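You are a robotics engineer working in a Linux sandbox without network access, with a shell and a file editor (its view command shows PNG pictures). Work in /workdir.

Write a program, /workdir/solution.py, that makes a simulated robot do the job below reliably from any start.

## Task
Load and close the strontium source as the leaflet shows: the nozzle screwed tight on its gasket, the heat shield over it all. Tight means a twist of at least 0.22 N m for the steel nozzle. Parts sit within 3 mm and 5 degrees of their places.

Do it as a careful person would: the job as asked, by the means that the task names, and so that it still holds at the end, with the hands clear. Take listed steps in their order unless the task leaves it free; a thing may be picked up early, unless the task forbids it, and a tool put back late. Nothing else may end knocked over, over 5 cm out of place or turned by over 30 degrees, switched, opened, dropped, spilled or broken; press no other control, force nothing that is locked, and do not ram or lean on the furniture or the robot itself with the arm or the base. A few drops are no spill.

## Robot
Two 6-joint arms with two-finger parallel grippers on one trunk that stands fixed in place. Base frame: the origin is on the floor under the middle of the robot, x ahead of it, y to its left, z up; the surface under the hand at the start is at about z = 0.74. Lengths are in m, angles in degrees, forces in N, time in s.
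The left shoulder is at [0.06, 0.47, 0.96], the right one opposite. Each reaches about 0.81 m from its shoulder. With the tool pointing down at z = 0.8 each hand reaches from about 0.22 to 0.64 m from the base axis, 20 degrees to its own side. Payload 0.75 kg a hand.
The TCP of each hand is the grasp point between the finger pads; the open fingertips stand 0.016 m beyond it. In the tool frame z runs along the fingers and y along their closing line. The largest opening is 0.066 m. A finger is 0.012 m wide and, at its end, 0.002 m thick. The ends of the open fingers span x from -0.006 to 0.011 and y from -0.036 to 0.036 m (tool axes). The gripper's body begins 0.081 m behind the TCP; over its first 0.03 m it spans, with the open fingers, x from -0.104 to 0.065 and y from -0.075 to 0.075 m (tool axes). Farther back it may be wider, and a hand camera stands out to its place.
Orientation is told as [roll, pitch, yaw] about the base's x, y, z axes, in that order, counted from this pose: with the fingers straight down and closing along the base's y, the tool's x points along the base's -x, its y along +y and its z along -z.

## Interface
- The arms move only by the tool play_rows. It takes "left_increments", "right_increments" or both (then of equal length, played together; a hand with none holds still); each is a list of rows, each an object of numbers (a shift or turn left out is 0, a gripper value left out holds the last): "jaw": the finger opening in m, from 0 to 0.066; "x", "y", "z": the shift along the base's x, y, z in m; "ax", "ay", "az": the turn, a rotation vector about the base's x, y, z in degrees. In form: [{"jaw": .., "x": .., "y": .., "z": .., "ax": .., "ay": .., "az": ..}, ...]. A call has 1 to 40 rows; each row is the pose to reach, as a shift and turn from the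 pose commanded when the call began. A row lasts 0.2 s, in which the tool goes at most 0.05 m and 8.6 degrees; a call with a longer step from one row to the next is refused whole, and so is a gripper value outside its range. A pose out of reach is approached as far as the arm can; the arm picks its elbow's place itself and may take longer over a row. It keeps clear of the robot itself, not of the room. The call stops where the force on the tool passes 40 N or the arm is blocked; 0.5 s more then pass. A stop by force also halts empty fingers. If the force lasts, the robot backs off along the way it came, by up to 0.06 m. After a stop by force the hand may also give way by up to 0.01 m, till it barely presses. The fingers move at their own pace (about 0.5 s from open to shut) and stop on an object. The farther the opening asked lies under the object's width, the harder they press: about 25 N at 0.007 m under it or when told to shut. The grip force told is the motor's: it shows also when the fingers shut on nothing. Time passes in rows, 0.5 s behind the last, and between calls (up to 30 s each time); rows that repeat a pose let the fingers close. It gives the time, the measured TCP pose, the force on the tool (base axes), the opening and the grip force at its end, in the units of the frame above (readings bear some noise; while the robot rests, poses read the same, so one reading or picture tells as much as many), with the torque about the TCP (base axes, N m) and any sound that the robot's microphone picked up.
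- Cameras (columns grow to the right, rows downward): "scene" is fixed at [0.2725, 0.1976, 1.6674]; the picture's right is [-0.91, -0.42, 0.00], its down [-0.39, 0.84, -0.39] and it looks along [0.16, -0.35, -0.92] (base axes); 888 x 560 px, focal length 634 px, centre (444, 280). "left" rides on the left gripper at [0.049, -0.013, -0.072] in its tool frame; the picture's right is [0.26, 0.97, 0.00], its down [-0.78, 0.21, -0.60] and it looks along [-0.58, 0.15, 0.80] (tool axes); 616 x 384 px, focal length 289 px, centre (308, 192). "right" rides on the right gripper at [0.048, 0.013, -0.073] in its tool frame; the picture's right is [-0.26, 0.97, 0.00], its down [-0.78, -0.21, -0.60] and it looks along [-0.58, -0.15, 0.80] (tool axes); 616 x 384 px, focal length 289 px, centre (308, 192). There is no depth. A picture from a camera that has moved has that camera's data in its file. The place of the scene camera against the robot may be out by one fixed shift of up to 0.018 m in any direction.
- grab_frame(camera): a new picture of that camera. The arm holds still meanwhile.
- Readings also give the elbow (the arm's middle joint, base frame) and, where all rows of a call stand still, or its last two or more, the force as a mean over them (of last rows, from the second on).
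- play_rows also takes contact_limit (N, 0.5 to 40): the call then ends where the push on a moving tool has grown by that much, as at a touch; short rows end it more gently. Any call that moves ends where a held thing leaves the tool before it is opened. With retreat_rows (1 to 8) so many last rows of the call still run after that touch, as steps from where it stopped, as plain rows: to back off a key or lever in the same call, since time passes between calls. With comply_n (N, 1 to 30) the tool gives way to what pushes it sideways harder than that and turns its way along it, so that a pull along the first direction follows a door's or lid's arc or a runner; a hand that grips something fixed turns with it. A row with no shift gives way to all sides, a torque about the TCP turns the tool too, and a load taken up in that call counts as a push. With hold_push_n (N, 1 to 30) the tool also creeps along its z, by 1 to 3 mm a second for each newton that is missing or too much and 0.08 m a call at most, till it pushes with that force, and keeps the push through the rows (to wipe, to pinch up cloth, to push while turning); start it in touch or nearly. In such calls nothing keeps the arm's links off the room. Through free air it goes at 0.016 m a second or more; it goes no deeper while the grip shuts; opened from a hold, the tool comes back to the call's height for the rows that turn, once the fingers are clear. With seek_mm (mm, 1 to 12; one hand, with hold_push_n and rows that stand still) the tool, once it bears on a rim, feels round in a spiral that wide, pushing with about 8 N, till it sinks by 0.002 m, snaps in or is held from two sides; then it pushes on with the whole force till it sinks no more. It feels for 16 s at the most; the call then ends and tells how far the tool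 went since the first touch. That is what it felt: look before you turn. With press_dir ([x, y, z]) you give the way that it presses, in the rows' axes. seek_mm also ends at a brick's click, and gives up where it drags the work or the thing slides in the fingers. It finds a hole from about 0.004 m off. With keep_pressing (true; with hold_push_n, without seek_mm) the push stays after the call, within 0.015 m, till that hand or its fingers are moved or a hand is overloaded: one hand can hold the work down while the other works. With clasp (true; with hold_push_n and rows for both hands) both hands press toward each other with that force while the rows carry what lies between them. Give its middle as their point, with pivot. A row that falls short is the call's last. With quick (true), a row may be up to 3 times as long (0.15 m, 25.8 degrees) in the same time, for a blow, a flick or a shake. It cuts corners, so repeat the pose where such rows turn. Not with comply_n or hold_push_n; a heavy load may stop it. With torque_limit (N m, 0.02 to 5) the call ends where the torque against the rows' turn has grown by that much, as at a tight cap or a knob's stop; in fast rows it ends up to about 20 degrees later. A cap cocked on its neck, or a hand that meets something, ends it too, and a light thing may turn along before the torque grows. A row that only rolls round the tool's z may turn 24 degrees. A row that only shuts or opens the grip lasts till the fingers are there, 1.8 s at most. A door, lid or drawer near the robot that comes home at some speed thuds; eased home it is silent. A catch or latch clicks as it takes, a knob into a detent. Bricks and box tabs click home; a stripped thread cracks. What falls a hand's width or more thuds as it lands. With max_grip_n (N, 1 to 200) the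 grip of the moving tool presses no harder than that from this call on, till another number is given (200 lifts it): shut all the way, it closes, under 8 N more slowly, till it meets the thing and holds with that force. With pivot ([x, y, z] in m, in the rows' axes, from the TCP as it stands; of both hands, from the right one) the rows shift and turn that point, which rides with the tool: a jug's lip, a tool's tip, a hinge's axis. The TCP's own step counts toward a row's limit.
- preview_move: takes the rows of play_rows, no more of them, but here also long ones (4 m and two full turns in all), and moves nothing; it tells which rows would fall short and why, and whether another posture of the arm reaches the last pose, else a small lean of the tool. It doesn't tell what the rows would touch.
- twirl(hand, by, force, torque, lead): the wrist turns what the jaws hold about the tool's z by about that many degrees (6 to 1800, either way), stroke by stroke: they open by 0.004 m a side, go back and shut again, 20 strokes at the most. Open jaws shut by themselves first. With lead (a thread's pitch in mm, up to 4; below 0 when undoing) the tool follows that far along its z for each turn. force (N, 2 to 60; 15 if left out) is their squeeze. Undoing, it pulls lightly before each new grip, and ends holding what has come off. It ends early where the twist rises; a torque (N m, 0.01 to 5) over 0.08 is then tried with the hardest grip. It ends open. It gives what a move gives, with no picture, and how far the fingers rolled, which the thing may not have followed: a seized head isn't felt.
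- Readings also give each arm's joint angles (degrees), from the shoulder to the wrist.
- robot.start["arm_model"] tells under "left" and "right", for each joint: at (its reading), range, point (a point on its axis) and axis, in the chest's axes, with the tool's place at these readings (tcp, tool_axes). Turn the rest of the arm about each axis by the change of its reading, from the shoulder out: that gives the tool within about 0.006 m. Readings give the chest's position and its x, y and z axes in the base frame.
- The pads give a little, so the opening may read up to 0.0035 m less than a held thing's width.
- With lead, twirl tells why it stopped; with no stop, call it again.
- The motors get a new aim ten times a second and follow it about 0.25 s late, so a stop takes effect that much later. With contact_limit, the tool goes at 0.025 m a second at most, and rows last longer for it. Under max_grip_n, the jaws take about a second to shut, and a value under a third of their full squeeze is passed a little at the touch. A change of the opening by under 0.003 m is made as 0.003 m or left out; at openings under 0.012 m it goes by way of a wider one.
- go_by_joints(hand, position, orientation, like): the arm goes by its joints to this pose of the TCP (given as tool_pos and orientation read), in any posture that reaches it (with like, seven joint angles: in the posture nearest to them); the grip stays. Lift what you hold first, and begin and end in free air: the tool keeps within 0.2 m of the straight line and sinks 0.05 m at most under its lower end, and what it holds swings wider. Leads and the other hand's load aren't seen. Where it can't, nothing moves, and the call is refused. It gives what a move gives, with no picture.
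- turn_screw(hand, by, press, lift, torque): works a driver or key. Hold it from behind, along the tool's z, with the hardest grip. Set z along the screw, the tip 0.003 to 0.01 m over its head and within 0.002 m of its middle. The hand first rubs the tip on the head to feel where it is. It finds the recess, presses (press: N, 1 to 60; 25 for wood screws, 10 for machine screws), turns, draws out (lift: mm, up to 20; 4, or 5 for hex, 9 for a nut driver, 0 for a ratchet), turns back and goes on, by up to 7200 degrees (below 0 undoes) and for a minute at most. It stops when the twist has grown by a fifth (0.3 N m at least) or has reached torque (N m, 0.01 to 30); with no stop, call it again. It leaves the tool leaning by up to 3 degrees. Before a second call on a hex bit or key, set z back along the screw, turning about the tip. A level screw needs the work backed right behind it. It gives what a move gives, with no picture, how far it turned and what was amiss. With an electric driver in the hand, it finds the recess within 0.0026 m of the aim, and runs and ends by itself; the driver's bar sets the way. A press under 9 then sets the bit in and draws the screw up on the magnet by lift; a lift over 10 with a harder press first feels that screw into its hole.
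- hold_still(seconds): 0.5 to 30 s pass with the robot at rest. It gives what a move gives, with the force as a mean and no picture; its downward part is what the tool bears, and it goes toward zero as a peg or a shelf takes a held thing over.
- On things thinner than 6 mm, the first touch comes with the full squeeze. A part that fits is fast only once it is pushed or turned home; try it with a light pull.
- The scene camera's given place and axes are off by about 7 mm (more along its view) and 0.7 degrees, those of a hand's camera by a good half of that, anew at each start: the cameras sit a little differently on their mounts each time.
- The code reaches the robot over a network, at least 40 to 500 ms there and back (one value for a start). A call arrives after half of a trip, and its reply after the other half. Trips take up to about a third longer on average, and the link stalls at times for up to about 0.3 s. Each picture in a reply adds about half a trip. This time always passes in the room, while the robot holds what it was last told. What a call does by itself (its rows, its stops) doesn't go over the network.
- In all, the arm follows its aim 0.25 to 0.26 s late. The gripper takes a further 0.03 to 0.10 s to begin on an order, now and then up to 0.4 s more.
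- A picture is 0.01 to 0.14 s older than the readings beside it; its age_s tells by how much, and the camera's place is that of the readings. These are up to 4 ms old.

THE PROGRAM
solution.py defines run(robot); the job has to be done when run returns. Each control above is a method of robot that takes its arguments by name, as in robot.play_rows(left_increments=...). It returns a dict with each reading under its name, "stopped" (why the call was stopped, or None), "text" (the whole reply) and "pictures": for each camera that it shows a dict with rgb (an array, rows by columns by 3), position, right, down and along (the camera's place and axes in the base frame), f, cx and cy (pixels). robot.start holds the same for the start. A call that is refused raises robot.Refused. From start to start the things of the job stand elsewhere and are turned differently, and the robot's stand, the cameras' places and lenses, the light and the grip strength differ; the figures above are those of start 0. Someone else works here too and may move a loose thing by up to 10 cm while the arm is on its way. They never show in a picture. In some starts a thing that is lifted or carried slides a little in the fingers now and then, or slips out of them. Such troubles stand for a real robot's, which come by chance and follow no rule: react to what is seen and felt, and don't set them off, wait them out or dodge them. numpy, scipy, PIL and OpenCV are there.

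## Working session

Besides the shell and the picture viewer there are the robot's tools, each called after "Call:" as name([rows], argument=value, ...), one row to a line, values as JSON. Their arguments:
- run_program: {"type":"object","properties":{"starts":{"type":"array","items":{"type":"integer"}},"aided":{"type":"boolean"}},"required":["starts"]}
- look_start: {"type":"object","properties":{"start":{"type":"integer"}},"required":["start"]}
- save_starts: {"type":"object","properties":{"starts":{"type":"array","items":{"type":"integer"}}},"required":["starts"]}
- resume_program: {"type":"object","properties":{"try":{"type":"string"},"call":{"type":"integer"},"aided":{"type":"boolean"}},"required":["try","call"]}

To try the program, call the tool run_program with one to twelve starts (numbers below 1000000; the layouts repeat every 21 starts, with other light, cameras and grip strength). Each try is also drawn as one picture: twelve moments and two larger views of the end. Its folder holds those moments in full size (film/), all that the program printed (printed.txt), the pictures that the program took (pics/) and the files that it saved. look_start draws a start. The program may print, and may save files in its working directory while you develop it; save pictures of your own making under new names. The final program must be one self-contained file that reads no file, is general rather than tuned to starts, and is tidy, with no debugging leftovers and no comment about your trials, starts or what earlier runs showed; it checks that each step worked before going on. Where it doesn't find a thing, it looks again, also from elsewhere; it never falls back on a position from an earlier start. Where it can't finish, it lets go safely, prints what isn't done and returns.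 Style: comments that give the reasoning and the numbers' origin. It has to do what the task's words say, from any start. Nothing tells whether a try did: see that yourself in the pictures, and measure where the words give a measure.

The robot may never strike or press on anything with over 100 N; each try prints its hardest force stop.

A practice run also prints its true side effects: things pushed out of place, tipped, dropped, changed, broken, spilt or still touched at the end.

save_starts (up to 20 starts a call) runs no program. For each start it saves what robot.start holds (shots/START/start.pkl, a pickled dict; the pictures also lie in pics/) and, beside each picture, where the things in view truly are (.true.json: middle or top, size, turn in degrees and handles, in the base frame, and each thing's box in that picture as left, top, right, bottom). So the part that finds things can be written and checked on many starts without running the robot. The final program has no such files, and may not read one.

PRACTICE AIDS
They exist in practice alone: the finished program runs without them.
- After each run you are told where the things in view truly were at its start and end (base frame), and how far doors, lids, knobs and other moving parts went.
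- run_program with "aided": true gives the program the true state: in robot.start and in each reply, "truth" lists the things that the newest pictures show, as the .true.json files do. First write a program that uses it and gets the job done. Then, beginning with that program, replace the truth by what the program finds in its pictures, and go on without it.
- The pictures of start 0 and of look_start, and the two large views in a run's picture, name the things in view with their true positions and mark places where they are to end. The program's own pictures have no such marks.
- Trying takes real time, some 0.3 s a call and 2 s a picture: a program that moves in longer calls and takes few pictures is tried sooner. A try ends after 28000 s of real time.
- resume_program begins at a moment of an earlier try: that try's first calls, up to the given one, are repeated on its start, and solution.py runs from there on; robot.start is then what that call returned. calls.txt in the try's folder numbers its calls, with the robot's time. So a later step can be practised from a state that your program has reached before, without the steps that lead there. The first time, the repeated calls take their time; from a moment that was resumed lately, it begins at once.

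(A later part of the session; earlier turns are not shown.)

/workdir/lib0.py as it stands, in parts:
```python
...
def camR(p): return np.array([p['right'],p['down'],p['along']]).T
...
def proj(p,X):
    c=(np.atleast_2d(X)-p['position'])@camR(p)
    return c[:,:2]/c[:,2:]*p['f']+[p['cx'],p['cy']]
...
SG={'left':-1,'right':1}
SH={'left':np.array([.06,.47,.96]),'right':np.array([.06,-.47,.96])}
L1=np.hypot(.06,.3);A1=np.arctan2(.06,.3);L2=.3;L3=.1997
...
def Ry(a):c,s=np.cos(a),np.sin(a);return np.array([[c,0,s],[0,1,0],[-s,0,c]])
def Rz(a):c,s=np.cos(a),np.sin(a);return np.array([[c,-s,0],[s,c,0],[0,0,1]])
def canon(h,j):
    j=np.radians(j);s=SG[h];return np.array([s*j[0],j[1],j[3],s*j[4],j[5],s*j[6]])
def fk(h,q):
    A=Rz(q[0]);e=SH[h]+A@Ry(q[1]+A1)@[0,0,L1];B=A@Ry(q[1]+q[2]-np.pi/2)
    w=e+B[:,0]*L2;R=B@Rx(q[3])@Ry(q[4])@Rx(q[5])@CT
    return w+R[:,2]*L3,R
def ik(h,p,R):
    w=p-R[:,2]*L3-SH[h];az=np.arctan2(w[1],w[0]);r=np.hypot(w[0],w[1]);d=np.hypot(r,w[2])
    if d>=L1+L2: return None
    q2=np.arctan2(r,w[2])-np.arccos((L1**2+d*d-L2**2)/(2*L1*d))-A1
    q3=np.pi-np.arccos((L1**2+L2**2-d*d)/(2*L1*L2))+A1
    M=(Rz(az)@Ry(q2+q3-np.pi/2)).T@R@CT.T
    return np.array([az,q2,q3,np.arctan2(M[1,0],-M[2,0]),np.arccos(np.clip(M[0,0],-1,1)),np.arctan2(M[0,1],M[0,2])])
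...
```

View /workdir/tmp/a.png

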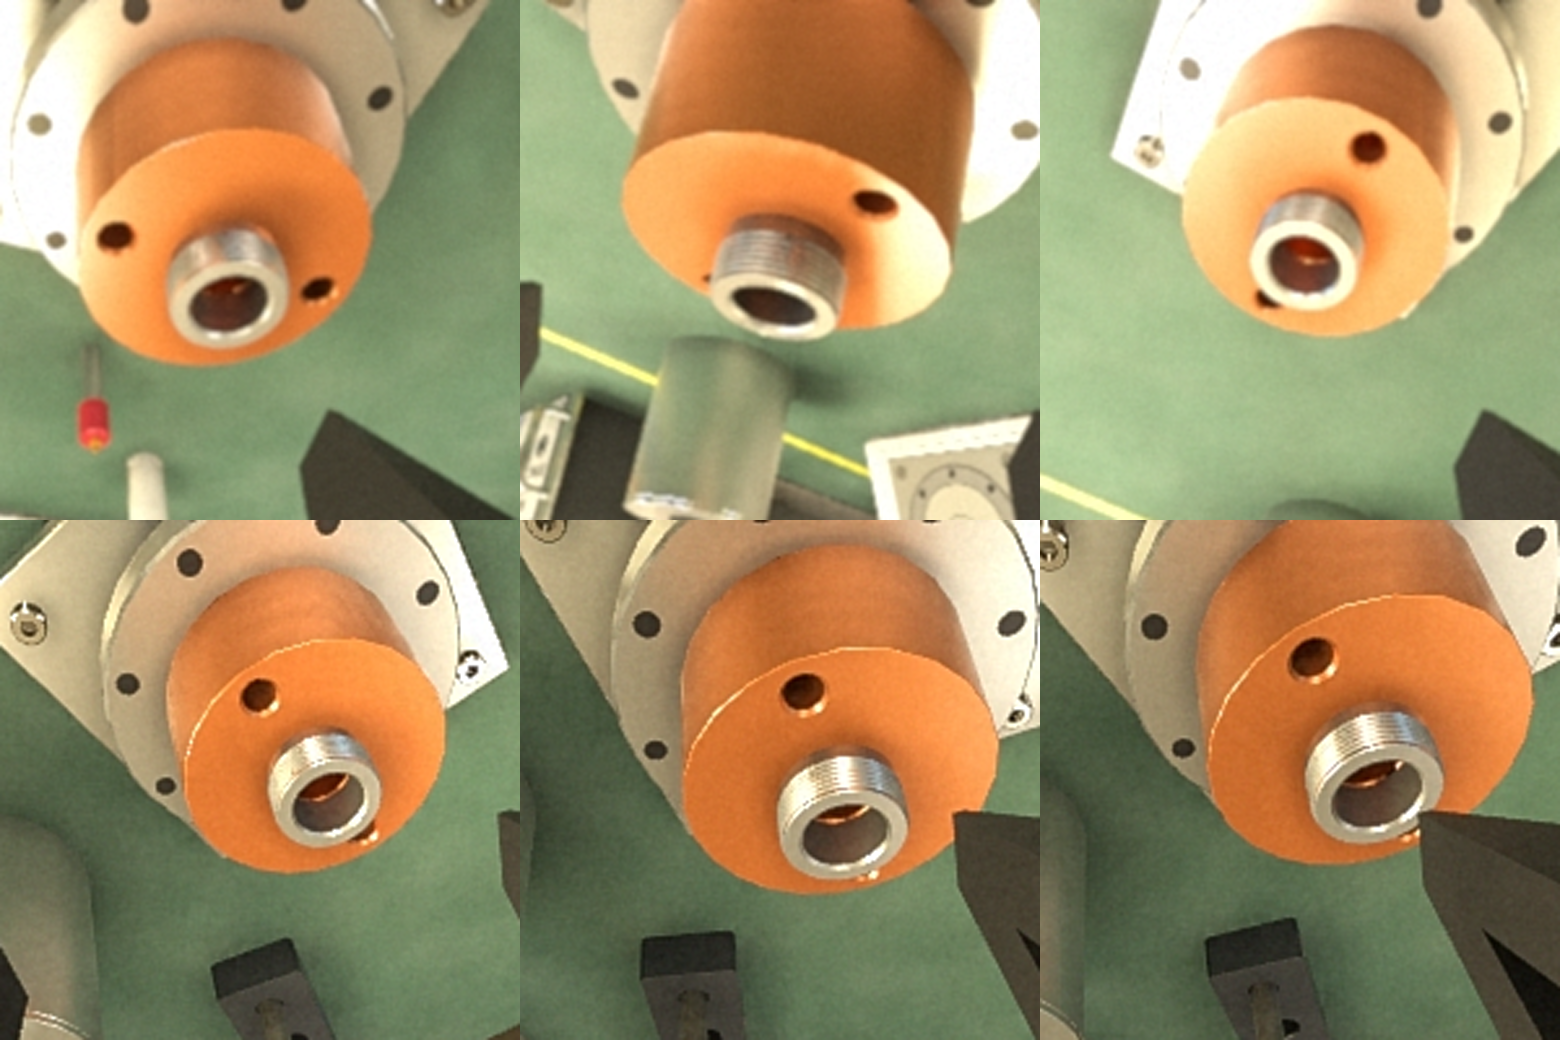

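```bash
cd /workdir; cat > tmp/ba.py <<'EOF'
import sys; sys.path.insert(0,'/workdir')
from lib0 import *
from scipy.ndimage import map_coordinates, gaussian_filter
from scipy.optimize import least_squares
np.set_printoptions(suppress=True,precision=2,linewidth=170)
# dims: Ro, z0(flange top, rel. orange top), Rn, zn, Ri, hole a, hole r, dot a, dot r, Rf
D=np.array([33.,-42,13.5,16,9.5,25,3.8,45,3,53])
def feats(D,C):
    Ro,z0,Rn,zn,Ri,ha,hr,da,dr,Rf=D
    F=[]
    def circ(name,cx,cy,z,r,n):
        a=np.arange(n)*2*np.pi/n;u=np.c_[np.cos(a),np.sin(a),0*a]
        F.append((name,np.array([cx,cy,z])+r*u,np.c_[-u[:,1],u[:,0],0*a],u))
    circ('top',0,0,0,Ro,60);circ('foot',0,0,z0,Ro,60);circ('neck',0,0,zn,Rn,30);circ('bore',0,0,zn,Ri,24)
    for s in(-1,1):circ('hole',0,s*ha,0,hr,10)
    for k in range(8):circ('dot',da*np.cos((k+.5)*np.pi/4),da*np.sin((k+.5)*np.pi/4),z0,dr,8)
    circ('flange',0,0,z0,Rf,60)
    a0=np.arctan2(C[1],C[0]);b=np.arccos(min(1,33/np.hypot(C[0],C[1])))
    for s in(-1,1):
        u=np.array([np.cos(a0+s*b),np.sin(a0+s*b),0]);z=np.linspace(.1,.9,10)*z0
        F.append(('side',Ro*u+z[:,None]*[0,0,1],np.tile([0,0,1.],(10,1)),np.tile(u,(10,1))))
    return np.concatenate([[f[0]]*len(f[1]) for f in F]),*[np.vstack([f[k] for f in F]) for k in(1,2,3)]
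def hidden(X,C,r,z0,z1):
    d=C-X;t0=np.clip((z0-X[:,2])/d[:,2],0,1);t1=np.clip((z1-X[:,2])/d[:,2],0,1)
    t=np.clip(-(X[:,:2]*d[:,:2]).sum(1)/(d[:,:2]**2).sum(1),t0,t1)
    return (t1>t0+1e-4)&(np.linalg.norm(X[:,:2]+t[:,None]*d[:,:2],axis=1)<r)
def pr(x,X,f=288.9):
    c=Rot.from_rotvec(x[:3]).apply(X)+x[3:];return c[:,:2]/c[:,2:]*f+[308,192]
def measure(v,x,D,w,use):
    C=Rot.from_rotvec(x[:3]).inv().apply(-x[3:]);nm,X,T,U=feats(D,C)
    ok=np.isin(nm,use)
    ok&=~(hidden(X,C,D[0]+np.where(np.isin(nm,['dot','flange']),1.5,-.1),D[1],0)&(nm!='side'))
    ok&=~(hidden(X,C,D[2]+1.5,0,D[3])&~np.isin(nm,['neck','bore']))
    p=pr(x,X);t=pr(x,X+T*.1)-p;n=np.c_[t[:,1],-t[:,0]];n/=np.linalg.norm(n,axis=1)[:,None]
    n*=np.sign(((pr(x,X+U*.1)-p)*n).sum(1))[:,None]
    ok&=(p[:,0]>4)&(p[:,0]<611)&(p[:,1]>4)&(p[:,1]<379)
    s=np.arange(-w-.5,w+.51,.5);P=p[:,None]+s[None,:,None]*n[:,None]
    I=np.stack([map_coordinates(v['im'][...,k],[P[...,1]-.5,P[...,0]-.5],order=1,mode='nearest') for k in range(3)],-1)
    G=I[:,2:]-I[:,:-2];s=s[1:-1]
    org=(I[...,0]-I[...,2])/(I.sum(-1)+30)*300;Go=org[:,2:]-org[:,:-2]
    sc=np.linalg.norm(G,axis=-1)
    sc=np.where(np.isin(nm,['hole','dot','bore'])[:,None],G.sum(-1)/1.7,sc)
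    sc=np.where(np.isin(nm,['foot','side'])[:,None]|((nm=='top')&(w>4))[:,None],-Go,sc)
    k=np.argmax(sc*np.exp(-.5*(s/w)**2),1);kk=np.clip(k,1,len(s)-2);i=np.arange(len(p))
    a,b,c=sc[i,kk-1],sc[i,kk],sc[i,kk+1];d=s[kk]+.25*(a-c)/np.minimum(a-2*b+c,-1e-6)
    ok&=(k==kk)&(b>6)&(I.max(-1).min(1)>np.where(np.isin(nm,['hole','dot','bore']),0,75))
    return dict(C=C,ok=ok,m=(p+d[:,None]*n)[ok],n=n[ok],nm=nm[ok])
def res(x,D,M,f=288.9): return ((pr(x,feats(D,M['C'])[1][M['ok']],f)-M['m'])*M['n']).sum(1)
V=[]
for run,S,yaw in (('004_start2',[.463,.163,.80],0),('004_start0',[.485,-.095,.80],0)):
    for l in pickle.load(open(f'runs/{run}/log.pkl','rb')):
        if l['tag']!='src':continue
        p=l['o']['pictures'][l['h']];R=camR(p)
        v=dict(im=gaussian_filter(p['rgb'].astype(float),(.6,.6,0)),p=p,l=l,run=run)
        t=R.T@(np.array(S)-p['position'])*1000
        hsv=cv2.cvtColor(p['rgb'],cv2.COLOR_RGB2HSV);m=((hsv[...,0]>5)&(hsv[...,0]<20)&(hsv[...,1]>110)&(hsv[...,2]>110)).astype(np.uint8)
        n,lb,st,c=cv2.connectedComponentsWithStats(m);k=1+np.argmax(st[1:,4]);ys,xs=np.nonzero(lb==k)
        hull=cv2.convexHull(np.c_[xs,ys]);mm=cv2.moments(hull);c0=np.array([mm['m10'],mm['m01']])/mm['m00']
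        x=np.r_[Rot.from_matrix(R.T).as_rotvec(),t]
        for it in range(4):
            nm,X,_,_=feats(D,np.array([50,0,100.]));q=pr(x,X[np.isin(nm,['top','foot'])]);q[:,1]=np.maximum(q[:,1],0)
            m2=cv2.moments(cv2.convexHull(q.astype(np.float32)));x[3:5]+=(c0-np.array([m2['m10'],m2['m01']])/m2['m00'])*x[5]/289
        v['x']=x;v['x0']=x.copy();V.append(v)
def fit(v,w,use,pri):
    M=measure(v,v['x'],D,w,use);v['M']=M
    X=feats(D,M['C'])[1][M['ok']]
    v['x']=least_squares(lambda x:np.r_[((pr(x,X)-M['m'])*M['n']).sum(1),(x[:3]-v['x0'][:3])*pri],v['x'],loss='cauchy',f_scale=max(.5,w/4),x_scale=[.01]*3+[1]*3).x
if __name__=='__main__':
    for v in V:
        for w in(10,8,6):fit(v,w,['top','foot','side'],60)
    ims=[]
    for i in (0,2,5,23,26,31):
        v=V[i];x=v['x'];im=cv2.resize(v['p']['rgb'][:,:,::-1],None,fx=2,fy=2,interpolation=cv2.INTER_CUBIC)
        for q in pr(x,feats(D,v['M']['C'])[1]):cv2.circle(im,tuple((q*2).astype(int)),1,(255,0,0),-1)
        u,w=(pr(x,np.array([[0,0,-10.]]))[0]*2).astype(int);w=max(w,200);ims.append(im[w-200:w+200,u-200:u+200])
    cv2.imwrite('tmp/a.png',np.vstack([np.hstack(ims[:3]),np.hstack(ims[3:])]))
EOF
python3 tmp/ba.py
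```

```text
Traceback (most recent call last):
  File "/workdir/tmp/ba.py", line 76, in <module>
    cv2.imwrite('tmp/a.png',np.vstack([np.hstack(ims[:3]),np.hstack(ims[3:])]))
                            ~~~~~~~~~^^^^^^^^^^^^^^^^^^^^^^^^^^^^^^^^^^^^^^^^^
ValueError: all the input array dimensions except for the concatenation axis must match exactly, but along dimension 1, the array at index 0 has size 800 and the array at index 1 has size 1200
```

View /workdir/tmp/a.png

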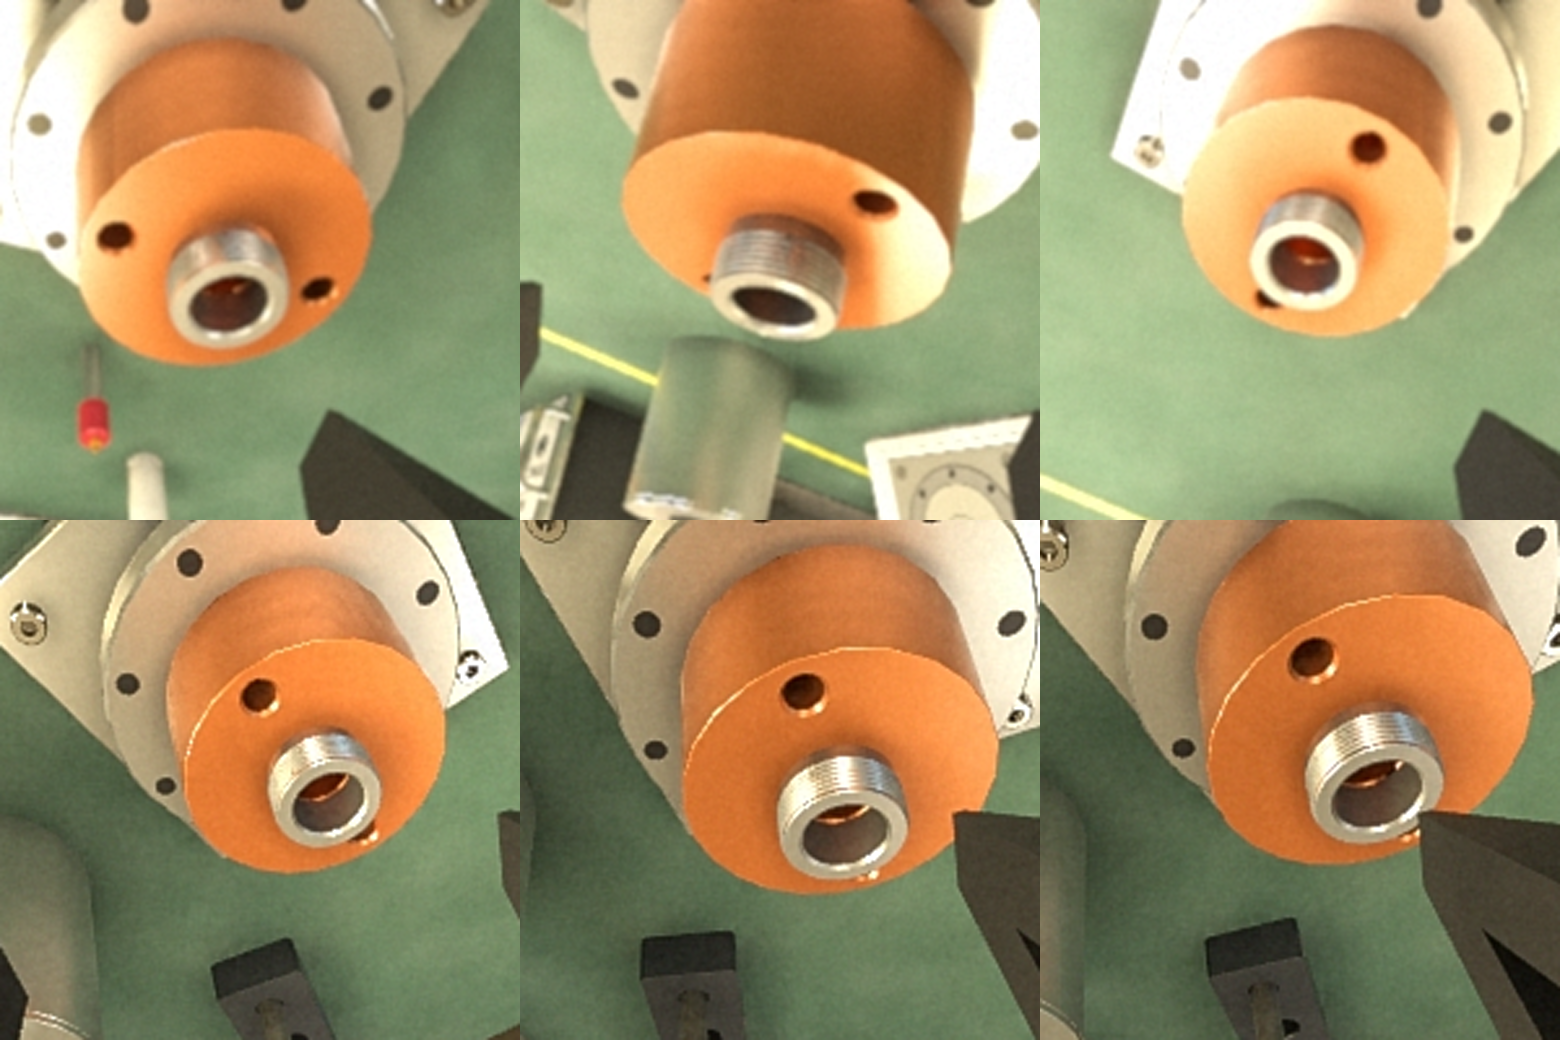

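```bash
cd /workdir; rm -f tmp/a.png; python3 - <<'EOF'
s=open('tmp/ba.py').read()
s=s.replace("k=1+np.argmax(st[1:,4]);","k=1+np.argmax(st[1:,4]*(np.linalg.norm(c[1:]-proj(p,S)[0],axis=1)<70));")
s=s.replace("ims.append(im[w-200:w+200,u-200:u+200])","ims.append(cv2.getRectSubPix(im,(400,400),(float(u),float(w))))")
open('tmp/ba.py','w').write(s)
EOF
python3 tmp/ba.py
```

```text
(no output)
```

View /workdir/tmp/a.png

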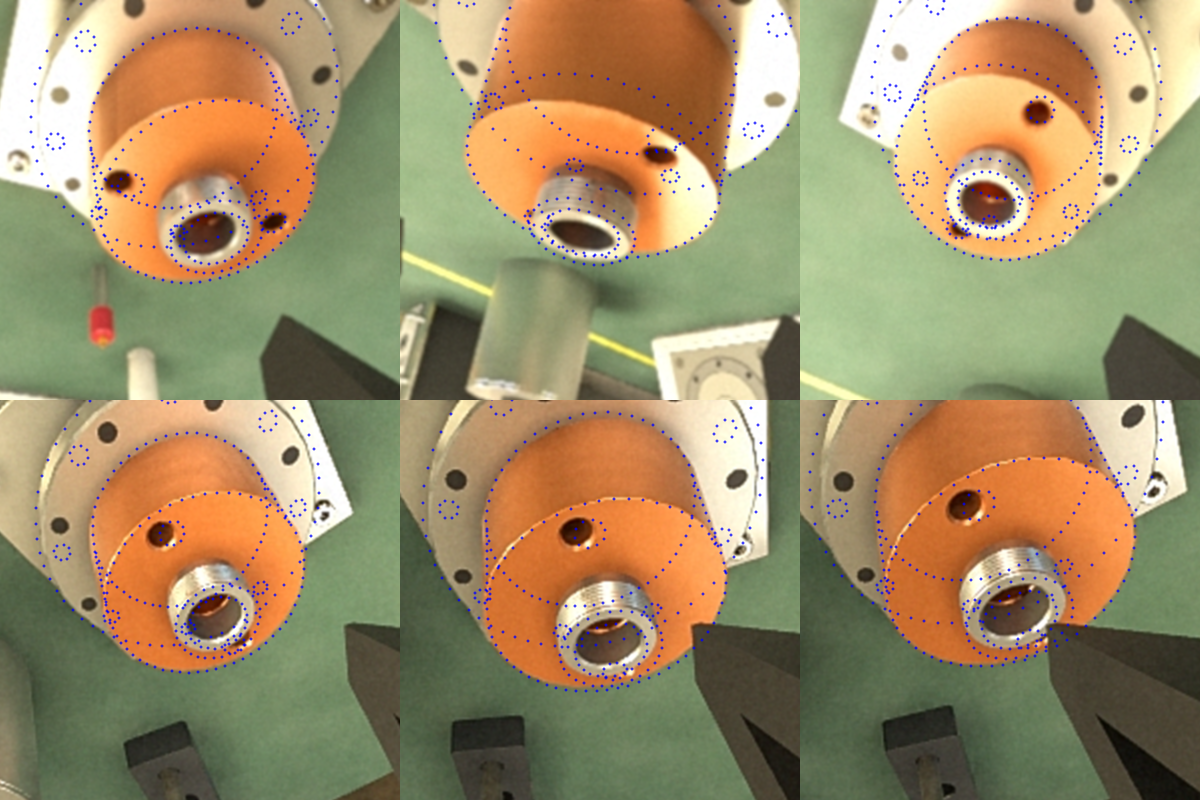

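```bash
cd /workdir; rm -f tmp/a.png; python3 - <<'EOF'
s=open('tmp/ba.py').read()
s=s.replace("(k+.5)*np.pi/4","k*np.pi/4+ph/45").replace("da,dr,Rf=D","da,dr,Rf,ph=D").replace("45,3,53])","44,2.7,52,0])")
s=s[:s.index("if __name__")]
open('tmp/ba.py','w').write(s)
EOF
cat > tmp/ba2.py <<'EOF'
import sys; sys.path.insert(0,'/workdir/tmp')
import ba
from ba import *
from scipy.sparse import lil_matrix
def yawsearch(v):
    x=v['x'];C=Rot.from_rotvec(x[:3]).inv().apply(-x[3:]);best=None;g=gaussian_filter(v['im'].sum(-1),1.5)-gaussian_filter(v['im'].sum(-1),6)
    for a in np.radians(np.arange(-20,20,1.)):
        P=np.array([[0,25,0],[0,-25,0]]+[[44*np.cos(k*np.pi/4),44*np.sin(k*np.pi/4),-42] for k in range(8)])@Rz(a).T
        ok=~hidden(P,C,35,-42,0)&~hidden(P,C,15,0,16);q=pr(x,P[ok])
        sc=map_coordinates(g,[q[:,1],q[:,0]],order=1).sum()
        if best is None or sc<best[0]:best=(sc,a)
    x[:3]=(Rot.from_rotvec(x[:3])*Rot.from_rotvec([0,0,best[1]])).as_rotvec();v['x0'][:3]=(Rot.from_rotvec(v['x0'][:3])*Rot.from_rotvec([0,0,best[1]])).as_rotvec()
ALL=['top','foot','side','neck','bore','hole','dot','flange']
for v in V:
    for w in(10,8,6):fit(v,w,['top','foot','side'],200)
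    yawsearch(v)
    for w in(5,4,3):fit(v,w,ALL[:-1],10)
for it in range(5):
    for v in V: fit(v,3 if it<3 else 2,ALL,1)
    n=[len(v['M']['m']) for v in V];S=lil_matrix((sum(n),11+6*len(V)));S[:,:11]=1;o=0
    for i,k in enumerate(n):S[o:o+k,11+6*i:17+6*i]=1;o+=k
    f=lambda z:np.concatenate([res(z[11+6*i:17+6*i],np.r_[33,z[1:11]],v['M'],288.9*(1+0*z[0])) for i,v in enumerate(V)])
    r=least_squares(f,np.r_[0,D[1:],np.concatenate([v['x'] for v in V])],jac_sparsity=S,loss='cauchy',f_scale=.4,x_scale='jac',max_nfev=12)
    D[1:]=r.x[1:11]
    for i,v in enumerate(V):v['x']=r.x[11+6*i:17+6*i]
    print(D,np.median(abs(r.fun)))
nm=np.concatenate([v['M']['nm'] for v in V])
for k in ALL:print(k,(nm==k).sum(),np.median(r.fun[nm==k]).round(2),np.median(abs(r.fun[nm==k])).round(2))
print([np.median(abs(res(v['x'],D,v['M']))).round(2).item() for v in V])
pickle.dump((D,[dict(x=v['x'],l=v['l'],run=v['run'],e=np.median(abs(res(v['x'],D,v['M'])))) for v in V]),open('tmp/ba.pkl','wb'))
ims=[]
for i in (0,2,5,23,26,31):
    v=V[i];x=v['x'];im=cv2.resize(v['p']['rgb'][:,:,::-1],None,fx=2,fy=2,interpolation=cv2.INTER_CUBIC)
    for q in pr(x,feats(D,v['M']['C'])[1][v['M']['ok']]):cv2.circle(im,tuple((q*2).astype(int)),1,(255,0,0),-1)
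    u,w=(pr(x,np.array([[0,0,-10.]]))[0]*2).astype(int);w=max(w,200);ims.append(cv2.getRectSubPix(im,(400,400),(float(u),float(w))))
cv2.imwrite('tmp/a.png',np.vstack([np.hstack(ims[:3]),np.hstack(ims[3:])]))
EOF
time python3 tmp/ba2.py
```

```text
[ 33.   -40.73  12.64  15.12   8.85  25.6    3.81  44.17   2.82  51.29  -0.01] 0.608554995943053
[ 33.   -39.49  12.53  14.4    8.69  25.7    3.85  44.22   2.85  50.9   -0.03] 0.5662324926005231
[ 33.   -38.3   12.54  14.09   8.69  25.71   3.83  44.17   2.82  50.5   -0.05] 0.5105016252889031
[ 33.   -37.47  12.56  13.92   8.7   25.72   3.82  44.01   2.84  50.19  -0.06] 0.42679836268081417
[ 33.   -36.64  12.57  13.78   8.7   25.71   3.82  43.89   2.83  49.91  -0.1 ] 0.41078165744866035
top 2087 -0.09 0.36
foot 655 -0.01 0.35
side 665 0.02 0.48
neck 1136 0.0 0.36
bore 783 0.05 0.49
hole 525 0.04 0.48
dot 887 0.02 0.38
flange 958 0.05 0.59
[0.45, 0.82, 0.36, 0.88, 0.57, 0.4, 0.51, 0.55, 0.8, 0.66, 0.31, 0.66, 0.27, 1.02, 0.36, 0.5, 0.29, 0.58, 0.33, 0.73, 1.22, 0.61, 0.29, 0.4, 0.37, 0.34, 0.41, 0.72, 0.44, 0.36, 0.33, 0.31, 0.4, 0.47, 0.33, 0.47, 0.37, 0.75, 0.34, 0.42, 0.32, 0.35, 0.42, 0.44]
real	0m29.749s
user	0m29.433s
sys	0m0.349s
```

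```bash
cd /workdir; python3 - <<'EOF'
s=open('tmp/ba2.py').read()
a=s.index("for it in range(5):");b=s.index("nm=np.concatenate")
s=s[:a]+'''
class r: pass
for it in range(16):
    for v in V: fit(v,4 if it<8 else 3 if it<12 else 2,ALL,1)
    for k in range(3):
        H=np.zeros((10,10));g=np.zeros(10);keep=[];al=[]
        for v in V:
            e=res(v['x'],D,v['M']);al.append(e);w=1/(1+(e/.6)**2)
            Jx=np.array([(res(v['x']+np.eye(6)[j]*1e-5,D,v['M'])-e)/1e-5 for j in range(6)]).T
            Jd=np.array([(res(v['x'],D+np.eye(11)[j]*1e-4,v['M'])-e)/1e-4 for j in range(1,11)]).T
            A=np.linalg.inv(Jx.T*w@Jx);B=Jx.T*w@Jd;c=Jx.T*w@e
            H+=Jd.T*w@Jd-B.T@A@B;g+=Jd.T*w@e-B.T@A@c;keep.append((A,B,c))
        d=-np.linalg.solve(H,g);D[1:]+=d
        for v,(A,B,c) in zip(V,keep):v['x']=v['x']-A@(c+B@d)
    r.fun=np.concatenate(al)
    if it%3==0:print(D,np.median(abs(r.fun)))
'''+s[b:]
open('tmp/ba2.py','w').write(s)
EOF
time python3 tmp/ba2.py
```

```text
[ 33.   -38.91  12.78  14.81   9.03  25.47   3.76  43.83   2.75  50.84   0.  ] 0.726238814662685
[ 33.   -34.48  12.61  13.44   8.68  25.76   3.86  43.5    2.82  48.97  -0.03] 0.3865188951556788
[ 33.   -34.31  12.61  13.4    8.68  25.74   3.86  43.46   2.85  48.71  -0.01] 0.35549923048010706
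[ 33.   -34.3   12.62  13.4    8.69  25.75   3.85  43.45   2.85  48.68   0.01] 0.33365614971204155
[ 33.   -34.29  12.62  13.4    8.68  25.74   3.85  43.45   2.85  48.66   0.03] 0.32389159730811157
[ 33.   -34.29  12.62  13.4    8.68  25.73   3.86  43.45   2.85  48.65   0.03] 0.3241175589374836
top 2190 -0.09 0.27
foot 686 0.12 0.32
side 692 0.35 0.54
neck 1187 -0.02 0.31
bore 907 0.03 0.47
hole 570 0.01 0.49
dot 1040 0.01 0.21
flange 1054 0.01 0.34
[0.34, 0.73, 0.31, 0.98, 0.52, 0.32, 0.36, 0.3, 0.84, 0.69, 0.3, 0.64, 0.21, 0.94, 0.33, 0.28, 0.25, 0.3, 0.3, 0.6, 0.75, 0.32, 0.21, 0.31, 0.3, 0.32, 0.3, 0.63, 0.31, 0.27, 0.31, 0.25, 0.36, 0.33, 0.29, 0.29, 0.35, 0.86, 0.25, 0.27, 0.33, 0.27, 0.35, 0.21]
real	0m25.576s
user	0m25.399s
sys	0m0.334s
```

```bash
cd /workdir; cat > tmp/kin.py <<'EOF'
import sys; sys.path.insert(0,'/workdir')
from lib0 import *
from scipy.optimize import least_squares
np.set_printoptions(suppress=True,precision=2,linewidth=170)
D,V=pickle.load(open('tmp/ba.pkl','rb'))
for run,S in (('004_start2',[.463,.163,.80]),('004_start0',[.485,-.095,.80])):
    W=[v for v in V if v['run']==run];h=W[0]['l']['h']
    T=[]
    for v in W:
        p=v['l']['o']['pictures'][h];r=v['l']['last'];v['q']=canon(h,r[h+'_joint angles']);P,R=fk(h,v['q'])
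        T.append(np.r_[(p['position']-P)@R*1000,Rot.from_matrix(R.T@camR(p)).as_rotvec(degrees=True)])
        v['Rc']=Rot.from_rotvec(v['x'][:3]).inv();v['pc']=v['Rc'].apply(-v['x'][3:])/1000
    T=np.array(T);print(h,'Tcam',T.mean(0),T.std(0));Tm=T.mean(0)
    W=[v for v in W if v['e']<.4]
    def dq(z,v):
        Rs=Rz(z[3]);Rc=Rs@v['Rc'].as_matrix();pc=z[:3]+Rs@v['pc']*z[4]
        R=Rc@(Rot.from_rotvec(Tm[3:],degrees=True)*Rot.from_rotvec(z[8:11])).as_matrix().T
        return pc-R@(Tm[:3]/1000+z[5:8]),R
    def f(z,model):
        o=[]
        for v in W:
            P,R=dq(z,v);q=v['q']+z[11:17]+model(z[17:],v);P2,R2=fk(h,q)
            C=R@Tm[:3]/1000;C2=R2@Tm[:3]/1000
            o.append(np.r_[(P-P2)*1000,Rot.from_matrix(R@R2.T).as_rotvec(degrees=True)*3])
        return np.r_[np.concatenate(o),z[5:8]*1000/3,np.degrees(z[8:11])/.4,np.degrees(z[11:17])/3,np.degrees(z[17:])/5]
    def grav(v):
        q=v['q'];g=[]
        def U(q):
            P,R=fk(h,q);w=P-R[:,2]*L3;e=SH[h]+Rz(q[0])@Ry(q[1]+A1)@[0,0,L1]
            return np.array([e[2]*1.0+w[2]*.6,(w+R@[-.015,0,.08])[2]*.9]).sum()
        g=np.array([-(U(q+np.eye(6)[j]*1e-4)-U(q))/1e-4 for j in range(6)])
        return g/np.array([1,.8,.5,.07,.07,.07])
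    for v in W:v['g']=grav(v)
    for name,model,n in(('off',lambda k,v:0,0),('grav',lambda k,v:k*v['g'],6),('grav+sign',lambda k,v:k[:6]*v['g']+k[6:]*np.sign(v['g']),12)):
        r=least_squares(f,np.r_[S,0,1,np.zeros(12+n)],args=(model,),x_scale='jac');z=r.x
        e=r.fun[:6*len(W)].reshape(-1,6)/[1,1,1,3,3,3]
        print(name,'rms',np.sqrt((e**2).mean(0)),'S',z[:3]*1000,np.degrees(z[3]).round(2),'scale',z[4].round(4),'cam',z[5:8]*1000,np.degrees(z[8:11]),'\n   off',np.degrees(z[11:17]),np.degrees(z[17:]))
        if name=='grav':
          for v in W: print('     ',np.degrees(ik(h,*dq(z,v))-v['q']),v['g'],np.degrees(ik(h,*v['l']['cmd'])-v['q']))
EOF
python3 tmp/kin.py
```

```text
left Tcam [ 48.13 -13.2  -72.03 -31.18 -23.98  72.32] [0.41 0.23 0.26 0.04 0.05 0.08]
off rms [0.44 0.36 0.43 0.24 0.15 0.09] S [471.82 165.31 810.83] 0.1 scale 1.0531 cam [ 1.39  5.04 -0.85] [ 0.12  0.01 -0.  ] 
   off [-0.   -0.23  0.53 -0.06  0.41  4.19] []
grav rms [0.39 0.36 0.43 0.21 0.16 0.08] S [472.48 164.61 808.9 ] 0.14 scale 1.0572 cam [ 1.44  4.95 -0.19] [-0.01  0.03  0.01] 
   off [-0.   -0.16  1.4  -0.1   0.38  4.15] [-0.    0.13 -1.24  0.37  0.52 -0.52]
      [ 0.01 -0.27  0.62 -0.34  0.14  4.06] [-0.    1.22  0.89 -0.49  0.11  0.02] [ 0.35  0.06 -0.59 -0.43 -0.02  0.08]
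      [-0.09 -0.01  0.65 -0.73  0.09  4.67] [-0.    0.89  0.74  0.36 -0.04 -0.01] [-0.14  0.88 -0.17  0.41 -0.39 -0.41]
      [-0.19  0.05  0.04  0.54  0.67  3.73] [-0.    1.06  0.88  0.46  0.17 -0.03] [-0.37  0.37 -0.8   0.97  0.01 -0.88]
      [-0.2   0.05  0.21  0.39  0.87  3.67] [-0.    0.92  0.83  0.08  0.51 -0.02] [-0.32 -1.    0.06  0.62 -0.23 -0.87]
      [0.04 0.13 0.13 0.15 0.68 4.08] [-0.    0.96  0.8   0.51  0.06 -0.01] [-0.53  0.22 -0.45  1.06 -0.88 -0.85]
      [ 0.09  0.16  0.08 -0.24  0.56  4.33] [-0.    1.19  0.88  0.18  0.08 -0.01] [-0.25  0.33 -0.39  0.93 -0.37 -0.34]
      [ 0.02  0.05  0.08 -0.2   0.68  4.15] [-0.    1.14  0.91 -0.28  0.23  0.01] [ 0.17  0.16 -0.36 -0.47 -0.11  0.03]
      [-0.09 -0.24  0.78  0.12  0.03  4.1 ] [-0.    1.27  0.88  0.13  0.16 -0.01] [-0.04  0.51 -1.27  0.67  0.75  0.16]
      [-0.16  0.05  0.22  0.35  0.61  3.85] [-0.    1.12  0.87  0.16  0.29 -0.  ] [-0.18 -1.75  0.2   0.56 -0.47 -0.45]
      [ 0.11 -0.09  0.35 -0.36  0.41  4.39] [-0.    1.23  0.92 -0.09  0.17  0.  ] [-0.1   0.29 -0.53 -0.17  0.24 -0.21]
      [-0.02 -0.15  0.64 -0.02  0.22  4.19] [-0.    0.91  0.76  0.25  0.37 -0.01] [-0.02 -1.41  0.06  1.5  -0.69 -1.53]
      [ 0.23  0.11  0.26 -0.46  0.53  4.58] [-0.    1.16  0.87  0.08  0.19  0.01] [-0.42  0.57 -0.73  0.95  0.14 -0.43]
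      [ 0.17 -0.23  0.66 -0.33  0.59  4.55] [-0.    0.83  0.75  0.42 -0.02  0.01] [-0.03 -1.02  0.36  0.25 -0.4  -0.05]
grav+sign rms [0.34 0.38 0.43 0.2  0.16 0.09] S [472.61 164.4  808.48] 0.12 scale 1.0573 cam [ 1.4   4.93 -0.1 ] [-0.02  0.03  0.02] 
   off [-0.   -0.01  0.33 -0.12  0.38  4.17] [ 0.    0.07 -1.1   0.3   0.69 -0.37  0.   -0.03  0.93  0.03 -0.07 -0.01]
right Tcam [ 48.55  13.09 -73.44 -25.68 -33.43 100.84] [0.38 0.36 0.29 0.04 0.05 0.05]
off rms [2.41 4.06 0.93 0.29 0.43 3.11] S [466.43 -81.66 796.41] -0.74 scale 1.0666 cam [ 0.78  2.5  10.18] [0.49 0.01 0.06] 
   off [-0.01 -1.26  3.21  1.87 -2.14  4.2 ] []
grav rms [2.55 3.83 0.71 0.3  0.39 2.99] S [466.77 -81.86 812.31] -0.89 scale 1.0698 cam [2.54 2.68 3.62] [ 1.92 -0.27 -0.13] 
   off [-0.01 -3.55  7.34  1.53 -1.2   4.6 ] [  0.     1.25  -5.6   -3.86  -1.46 -15.27]
      [-0.43 -3.17  4.63  3.33 -3.21  3.5 ] [-0.    1.37  0.91 -0.51  0.13  0.02] [ 0.12 -0.49  0.28 -0.7  -1.01 -0.2 ]
      [ 0.04 -2.23  2.54  2.6  -2.01  4.57] [-0.    1.19  0.91 -0.38  0.28  0.01] [ 0.48 -2.42  0.79 -1.02 -1.52  0.86]
      [ 0.97 -1.33  1.13 -1.17  1.62  8.5 ] [-0.    1.06  0.81  0.36  0.2  -0.01] [ 0.27  0.68 -0.56  0.12  0.8   0.16]
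      [ 0.33 -1.7   1.62  0.65 -1.36  6.46] [-0.    1.14  0.9   0.02  0.54  0.02] [-0.04  0.81 -1.63 -0.47  1.1   0.31]
      [-0.04 -2.16  2.58  3.19 -1.86  4.01] [-0.    1.19  0.89 -0.35  0.34 -0.02] [ 0.17  0.23 -0.5  -0.86 -0.45  0.65]
      [ 0.36 -1.59  1.49  1.28 -1.3   5.98] [-0.    1.14  0.89  0.06  0.5  -0.02] [ 0.08 -1.61 -0.54 -0.89  0.25  0.86]
      [ 0.81 -1.12  0.89  0.34  1.47  6.67] [-0.    1.11  0.83  0.51  0.13 -0.01] [-0.04  0.7  -1.34  0.42  0.76 -0.24]
      [ 0.14 -1.78  1.46  1.56 -1.09  5.24] [-0.    1.2   0.94 -0.03  0.36  0.  ] [ 0.06  0.52 -1.06 -0.6   0.35  0.17]
      [ 0.12 -2.29  2.7   2.46 -2.25  4.57] [-0.    1.19  0.9  -0.28  0.42 -0.02] [ 0.15  0.3   0.14 -0.83 -0.98  0.45]
      [ 0.08 -1.88  2.41  1.05 -1.22  5.19] [-0.    1.36  0.91  0.18  0.09 -0.01] [-0.08  0.84 -1.73  0.61  0.99  0.21]
      [ 0.16 -1.93  2.04  1.53 -1.54  5.47] [-0.    1.15  0.9  -0.1   0.49 -0.01] [ 0.12 -1.76 -0.26 -1.05 -0.14  0.58]
      [ 0.15 -2.28  2.75  2.52 -2.18  4.92] [-0.    1.31  0.93 -0.29  0.23  0.01] [ 0.39  0.14 -0.62 -0.94 -0.17  0.45]
      [ 0.19 -2.04  1.88  2.37 -1.43  4.82] [-0.    1.11  0.9  -0.25  0.41 -0.01] [ 0.25 -2.23  0.43 -0.97 -1.16  0.96]
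      [-0.04 -3.42  5.51  1.71 -3.78  4.75] [-0.    1.47  0.92  0.11  0.16 -0.01] [ 0.31  1.96 -4.31 -0.37  2.15  0.49]
      [ 0.15 -2.4   3.06  2.05 -2.36  5.05] [-0.    1.35  0.92 -0.1   0.17  0.01] [ 0.2   0.4  -0.9  -0.67  0.28  0.11]
      [ 0.68 -1.53  1.51 -1.05 -0.14  8.21] [-0.    1.11  0.83  0.25  0.47 -0.  ] [ 0.28 -1.59 -0.69 -0.22  0.42  0.38]
      [ 0.05 -1.78  2.21  1.03 -1.33  5.25] [-0.    1.31  0.9   0.07  0.19  0.01] [-0.17  0.94 -1.89  0.25  1.05  0.19]
      [ 0.1  -1.76  1.72  1.46 -1.26  5.24] [-0.    1.22  0.91  0.04  0.33  0.  ] [ 0.32 -1.77 -0.59 -0.48  0.11  0.24]
      [ 0.09 -1.98  2.3   2.39 -2.    4.72] [-0.    1.21  0.9  -0.27  0.4   0.01] [ 0.11  0.02 -0.05 -0.79 -0.53  0.77]
      [ -6.04  -5.26   7.35   7.51 -13.13 -16.49] [-0.    1.    0.81  0.41  0.14  0.01] [ 0.18 -1.22 -0.93  1.08  0.91 -1.07]
grav+sign rms [2.7  3.9  0.77 0.35 0.47 2.86] S [466.07 -82.36 807.38] -0.62 scale 1.0749 cam [3.03 2.65 4.78] [ 1.71 -0.09 -0.01] 
   off [-0.01 -0.93  2.26  1.4  -0.4   4.41] [ 0.    1.31 -6.44 -4.46 -1.43 10.26  0.   -2.58  6.26  0.28 -1.11 -0.94]
```

```bash
cd /workdir; sed -i "s/W=\[v for v in W if v\['e'\]<.4\]/W=[v for v in W[:21] if v['e']<.4]/; s/if name=='grav':/if name=='grav' and h=='right':/" tmp/kin.py; python3 tmp/kin.py | sed -n '8,40p'
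```

```text
right Tcam [ 48.55  13.09 -73.44 -25.68 -33.43 100.84] [0.38 0.36 0.29 0.04 0.05 0.05]
off rms [0.3  0.44 0.41 0.18 0.14 0.09] S [471.43 -78.23 814.11] 0.5 scale 1.0547 cam [-1.69  1.85  0.88] [ 0.62 -0.28 -0.17] 
   off [ 0.   -0.1  -0.13  2.31  0.01  3.54] []
grav rms [0.31 0.4  0.39 0.18 0.12 0.08] S [471.99 -77.6  810.51] 0.52 scale 1.0572 cam [-1.75  1.96  2.2 ] [ 0.42 -0.21 -0.12] 
   off [ 0.    0.34  0.43  2.32 -0.15  3.53] [-0.   -0.13 -0.72  0.61  0.43  0.66]
      [-0.09 -0.15  0.29  2.12 -0.55  3.37] [-0.    1.37  0.91 -0.51  0.13  0.02] [ 0.12 -0.49  0.28 -0.7  -1.01 -0.2 ]
      [ 0.09  0.2  -0.2   1.91 -0.    3.73] [-0.    1.19  0.91 -0.38  0.28  0.01] [ 0.48 -2.42  0.79 -1.02 -1.52  0.86]
      [ 0.03  0.22 -0.2   2.37 -0.02  3.72] [-0.    1.06  0.81  0.36  0.2  -0.01] [ 0.27  0.68 -0.56  0.12  0.8   0.16]
      [-0.08  0.22 -0.25  2.61  0.01  3.4 ] [-0.    1.14  0.9   0.02  0.54  0.02] [-0.04  0.81 -1.63 -0.47  1.1   0.31]
      [-0.06  0.22 -0.21  2.17 -0.01  3.46] [-0.    1.19  0.89 -0.35  0.34 -0.02] [ 0.17  0.23 -0.5  -0.86 -0.45  0.65]
      [-0.21  0.09 -0.02  2.78 -0.17  3.1 ] [-0.    1.14  0.89  0.06  0.5  -0.02] [ 0.08 -1.61 -0.54 -0.89  0.25  0.86]
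      [ 0.05  0.28 -0.21  2.37  0.05  3.65] [-0.    1.11  0.83  0.51  0.13 -0.01] [-0.04  0.7  -1.34  0.42  0.76 -0.24]
      [-0.02  0.31 -0.63  2.23  0.46  3.5 ] [-0.    1.2   0.94 -0.03  0.36  0.  ] [ 0.06  0.52 -1.06 -0.6   0.35  0.17]
      [ 0.07  0.06 -0.    1.93 -0.28  3.66] [-0.    1.19  0.9  -0.28  0.42 -0.02] [ 0.15  0.3   0.14 -0.83 -0.98  0.45]
      [ 0.03  0.2  -0.18  2.41 -0.15  3.62] [-0.    1.36  0.91  0.18  0.09 -0.01] [-0.08  0.84 -1.73  0.61  0.99  0.21]
      [-0.03  0.29 -0.34  2.12  0.25  3.61] [-0.    1.15  0.9  -0.1   0.49 -0.01] [ 0.12 -1.76 -0.26 -1.05 -0.14  0.58]
      [ 0.19  0.2  -0.29  1.9  -0.04  3.84] [-0.    1.31  0.93 -0.29  0.23  0.01] [ 0.39  0.14 -0.62 -0.94 -0.17  0.45]
      [ 0.03  0.26 -0.47  2.07  0.3   3.56] [-0.    1.11  0.9  -0.25  0.41 -0.01] [ 0.25 -2.23  0.43 -0.97 -1.16  0.96]
      [-0.06 -0.44  0.91  2.62 -0.97  3.35] [-0.    1.47  0.92  0.11  0.16 -0.01] [ 0.31  1.96 -4.31 -0.37  2.15  0.49]
      [ 0.19  0.18 -0.29  1.98 -0.01  3.76] [-0.    1.35  0.92 -0.1   0.17  0.01] [ 0.2   0.4  -0.9  -0.67  0.28  0.11]
      [-0.05  0.08  0.03  2.6  -0.2   3.33] [-0.    1.11  0.83  0.25  0.47 -0.  ] [ 0.28 -1.59 -0.69 -0.22  0.42  0.38]
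      [ 0.03  0.35 -0.41  2.4   0.09  3.51] [-0.    1.31  0.9   0.07  0.19  0.01] [-0.17  0.94 -1.89  0.25  1.05  0.19]
      [-0.08  0.23 -0.39  2.51  0.21  3.27] [-0.    1.22  0.91  0.04  0.33  0.  ] [ 0.32 -1.77 -0.59 -0.48  0.11  0.24]
      [-0.    0.25 -0.29  2.18  0.17  3.56] [-0.    1.21  0.9  -0.27  0.4   0.01] [ 0.11  0.02 -0.05 -0.79 -0.53  0.77]
grav+sign rms [0.35 0.41 0.4  0.15 0.12 0.08] S [472.11 -77.47 810.24] 0.53 scale 1.0585 cam [-1.83  1.96  1.99] [ 0.37 -0.2  -0.12] 
   off [ 0.    0.11  0.11  2.31 -0.04  3.52] [-0.   -0.16 -0.73  0.4   0.46 -0.04  0.    0.32  0.31  0.1  -0.11  0.02]
```

```bash
cd /workdir; rm -f tmp/a.png; python3 -c "
from lib0 import *
out=[]
for h in SG:
    acc=0
    for i in range(40):
        s=pickle.load(open(f'shots/{i}/start.pkl','rb'));im=s['pictures'][h]['rgb'].astype(float)
        acc=acc+im/40
    log=pickle.load(open('runs/004_start%d/log.pkl'%(2 if h=='left' else 0),'rb'))
    a=np.mean([l['o']['pictures'][h]['rgb'] for l in log if l['tag']=='src'],0)
    out.append(np.hstack([acc,a]))
cv2.imwrite('tmp/a.png',(255*(np.vstack(out)/255)**.7)[:,:,::-1])
"
```

```text
[ WARN:0@0.366] global loadsave.cpp:1063 imwrite_ Unsupported depth image for selected encoder is fallbacked to CV_8U.
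```

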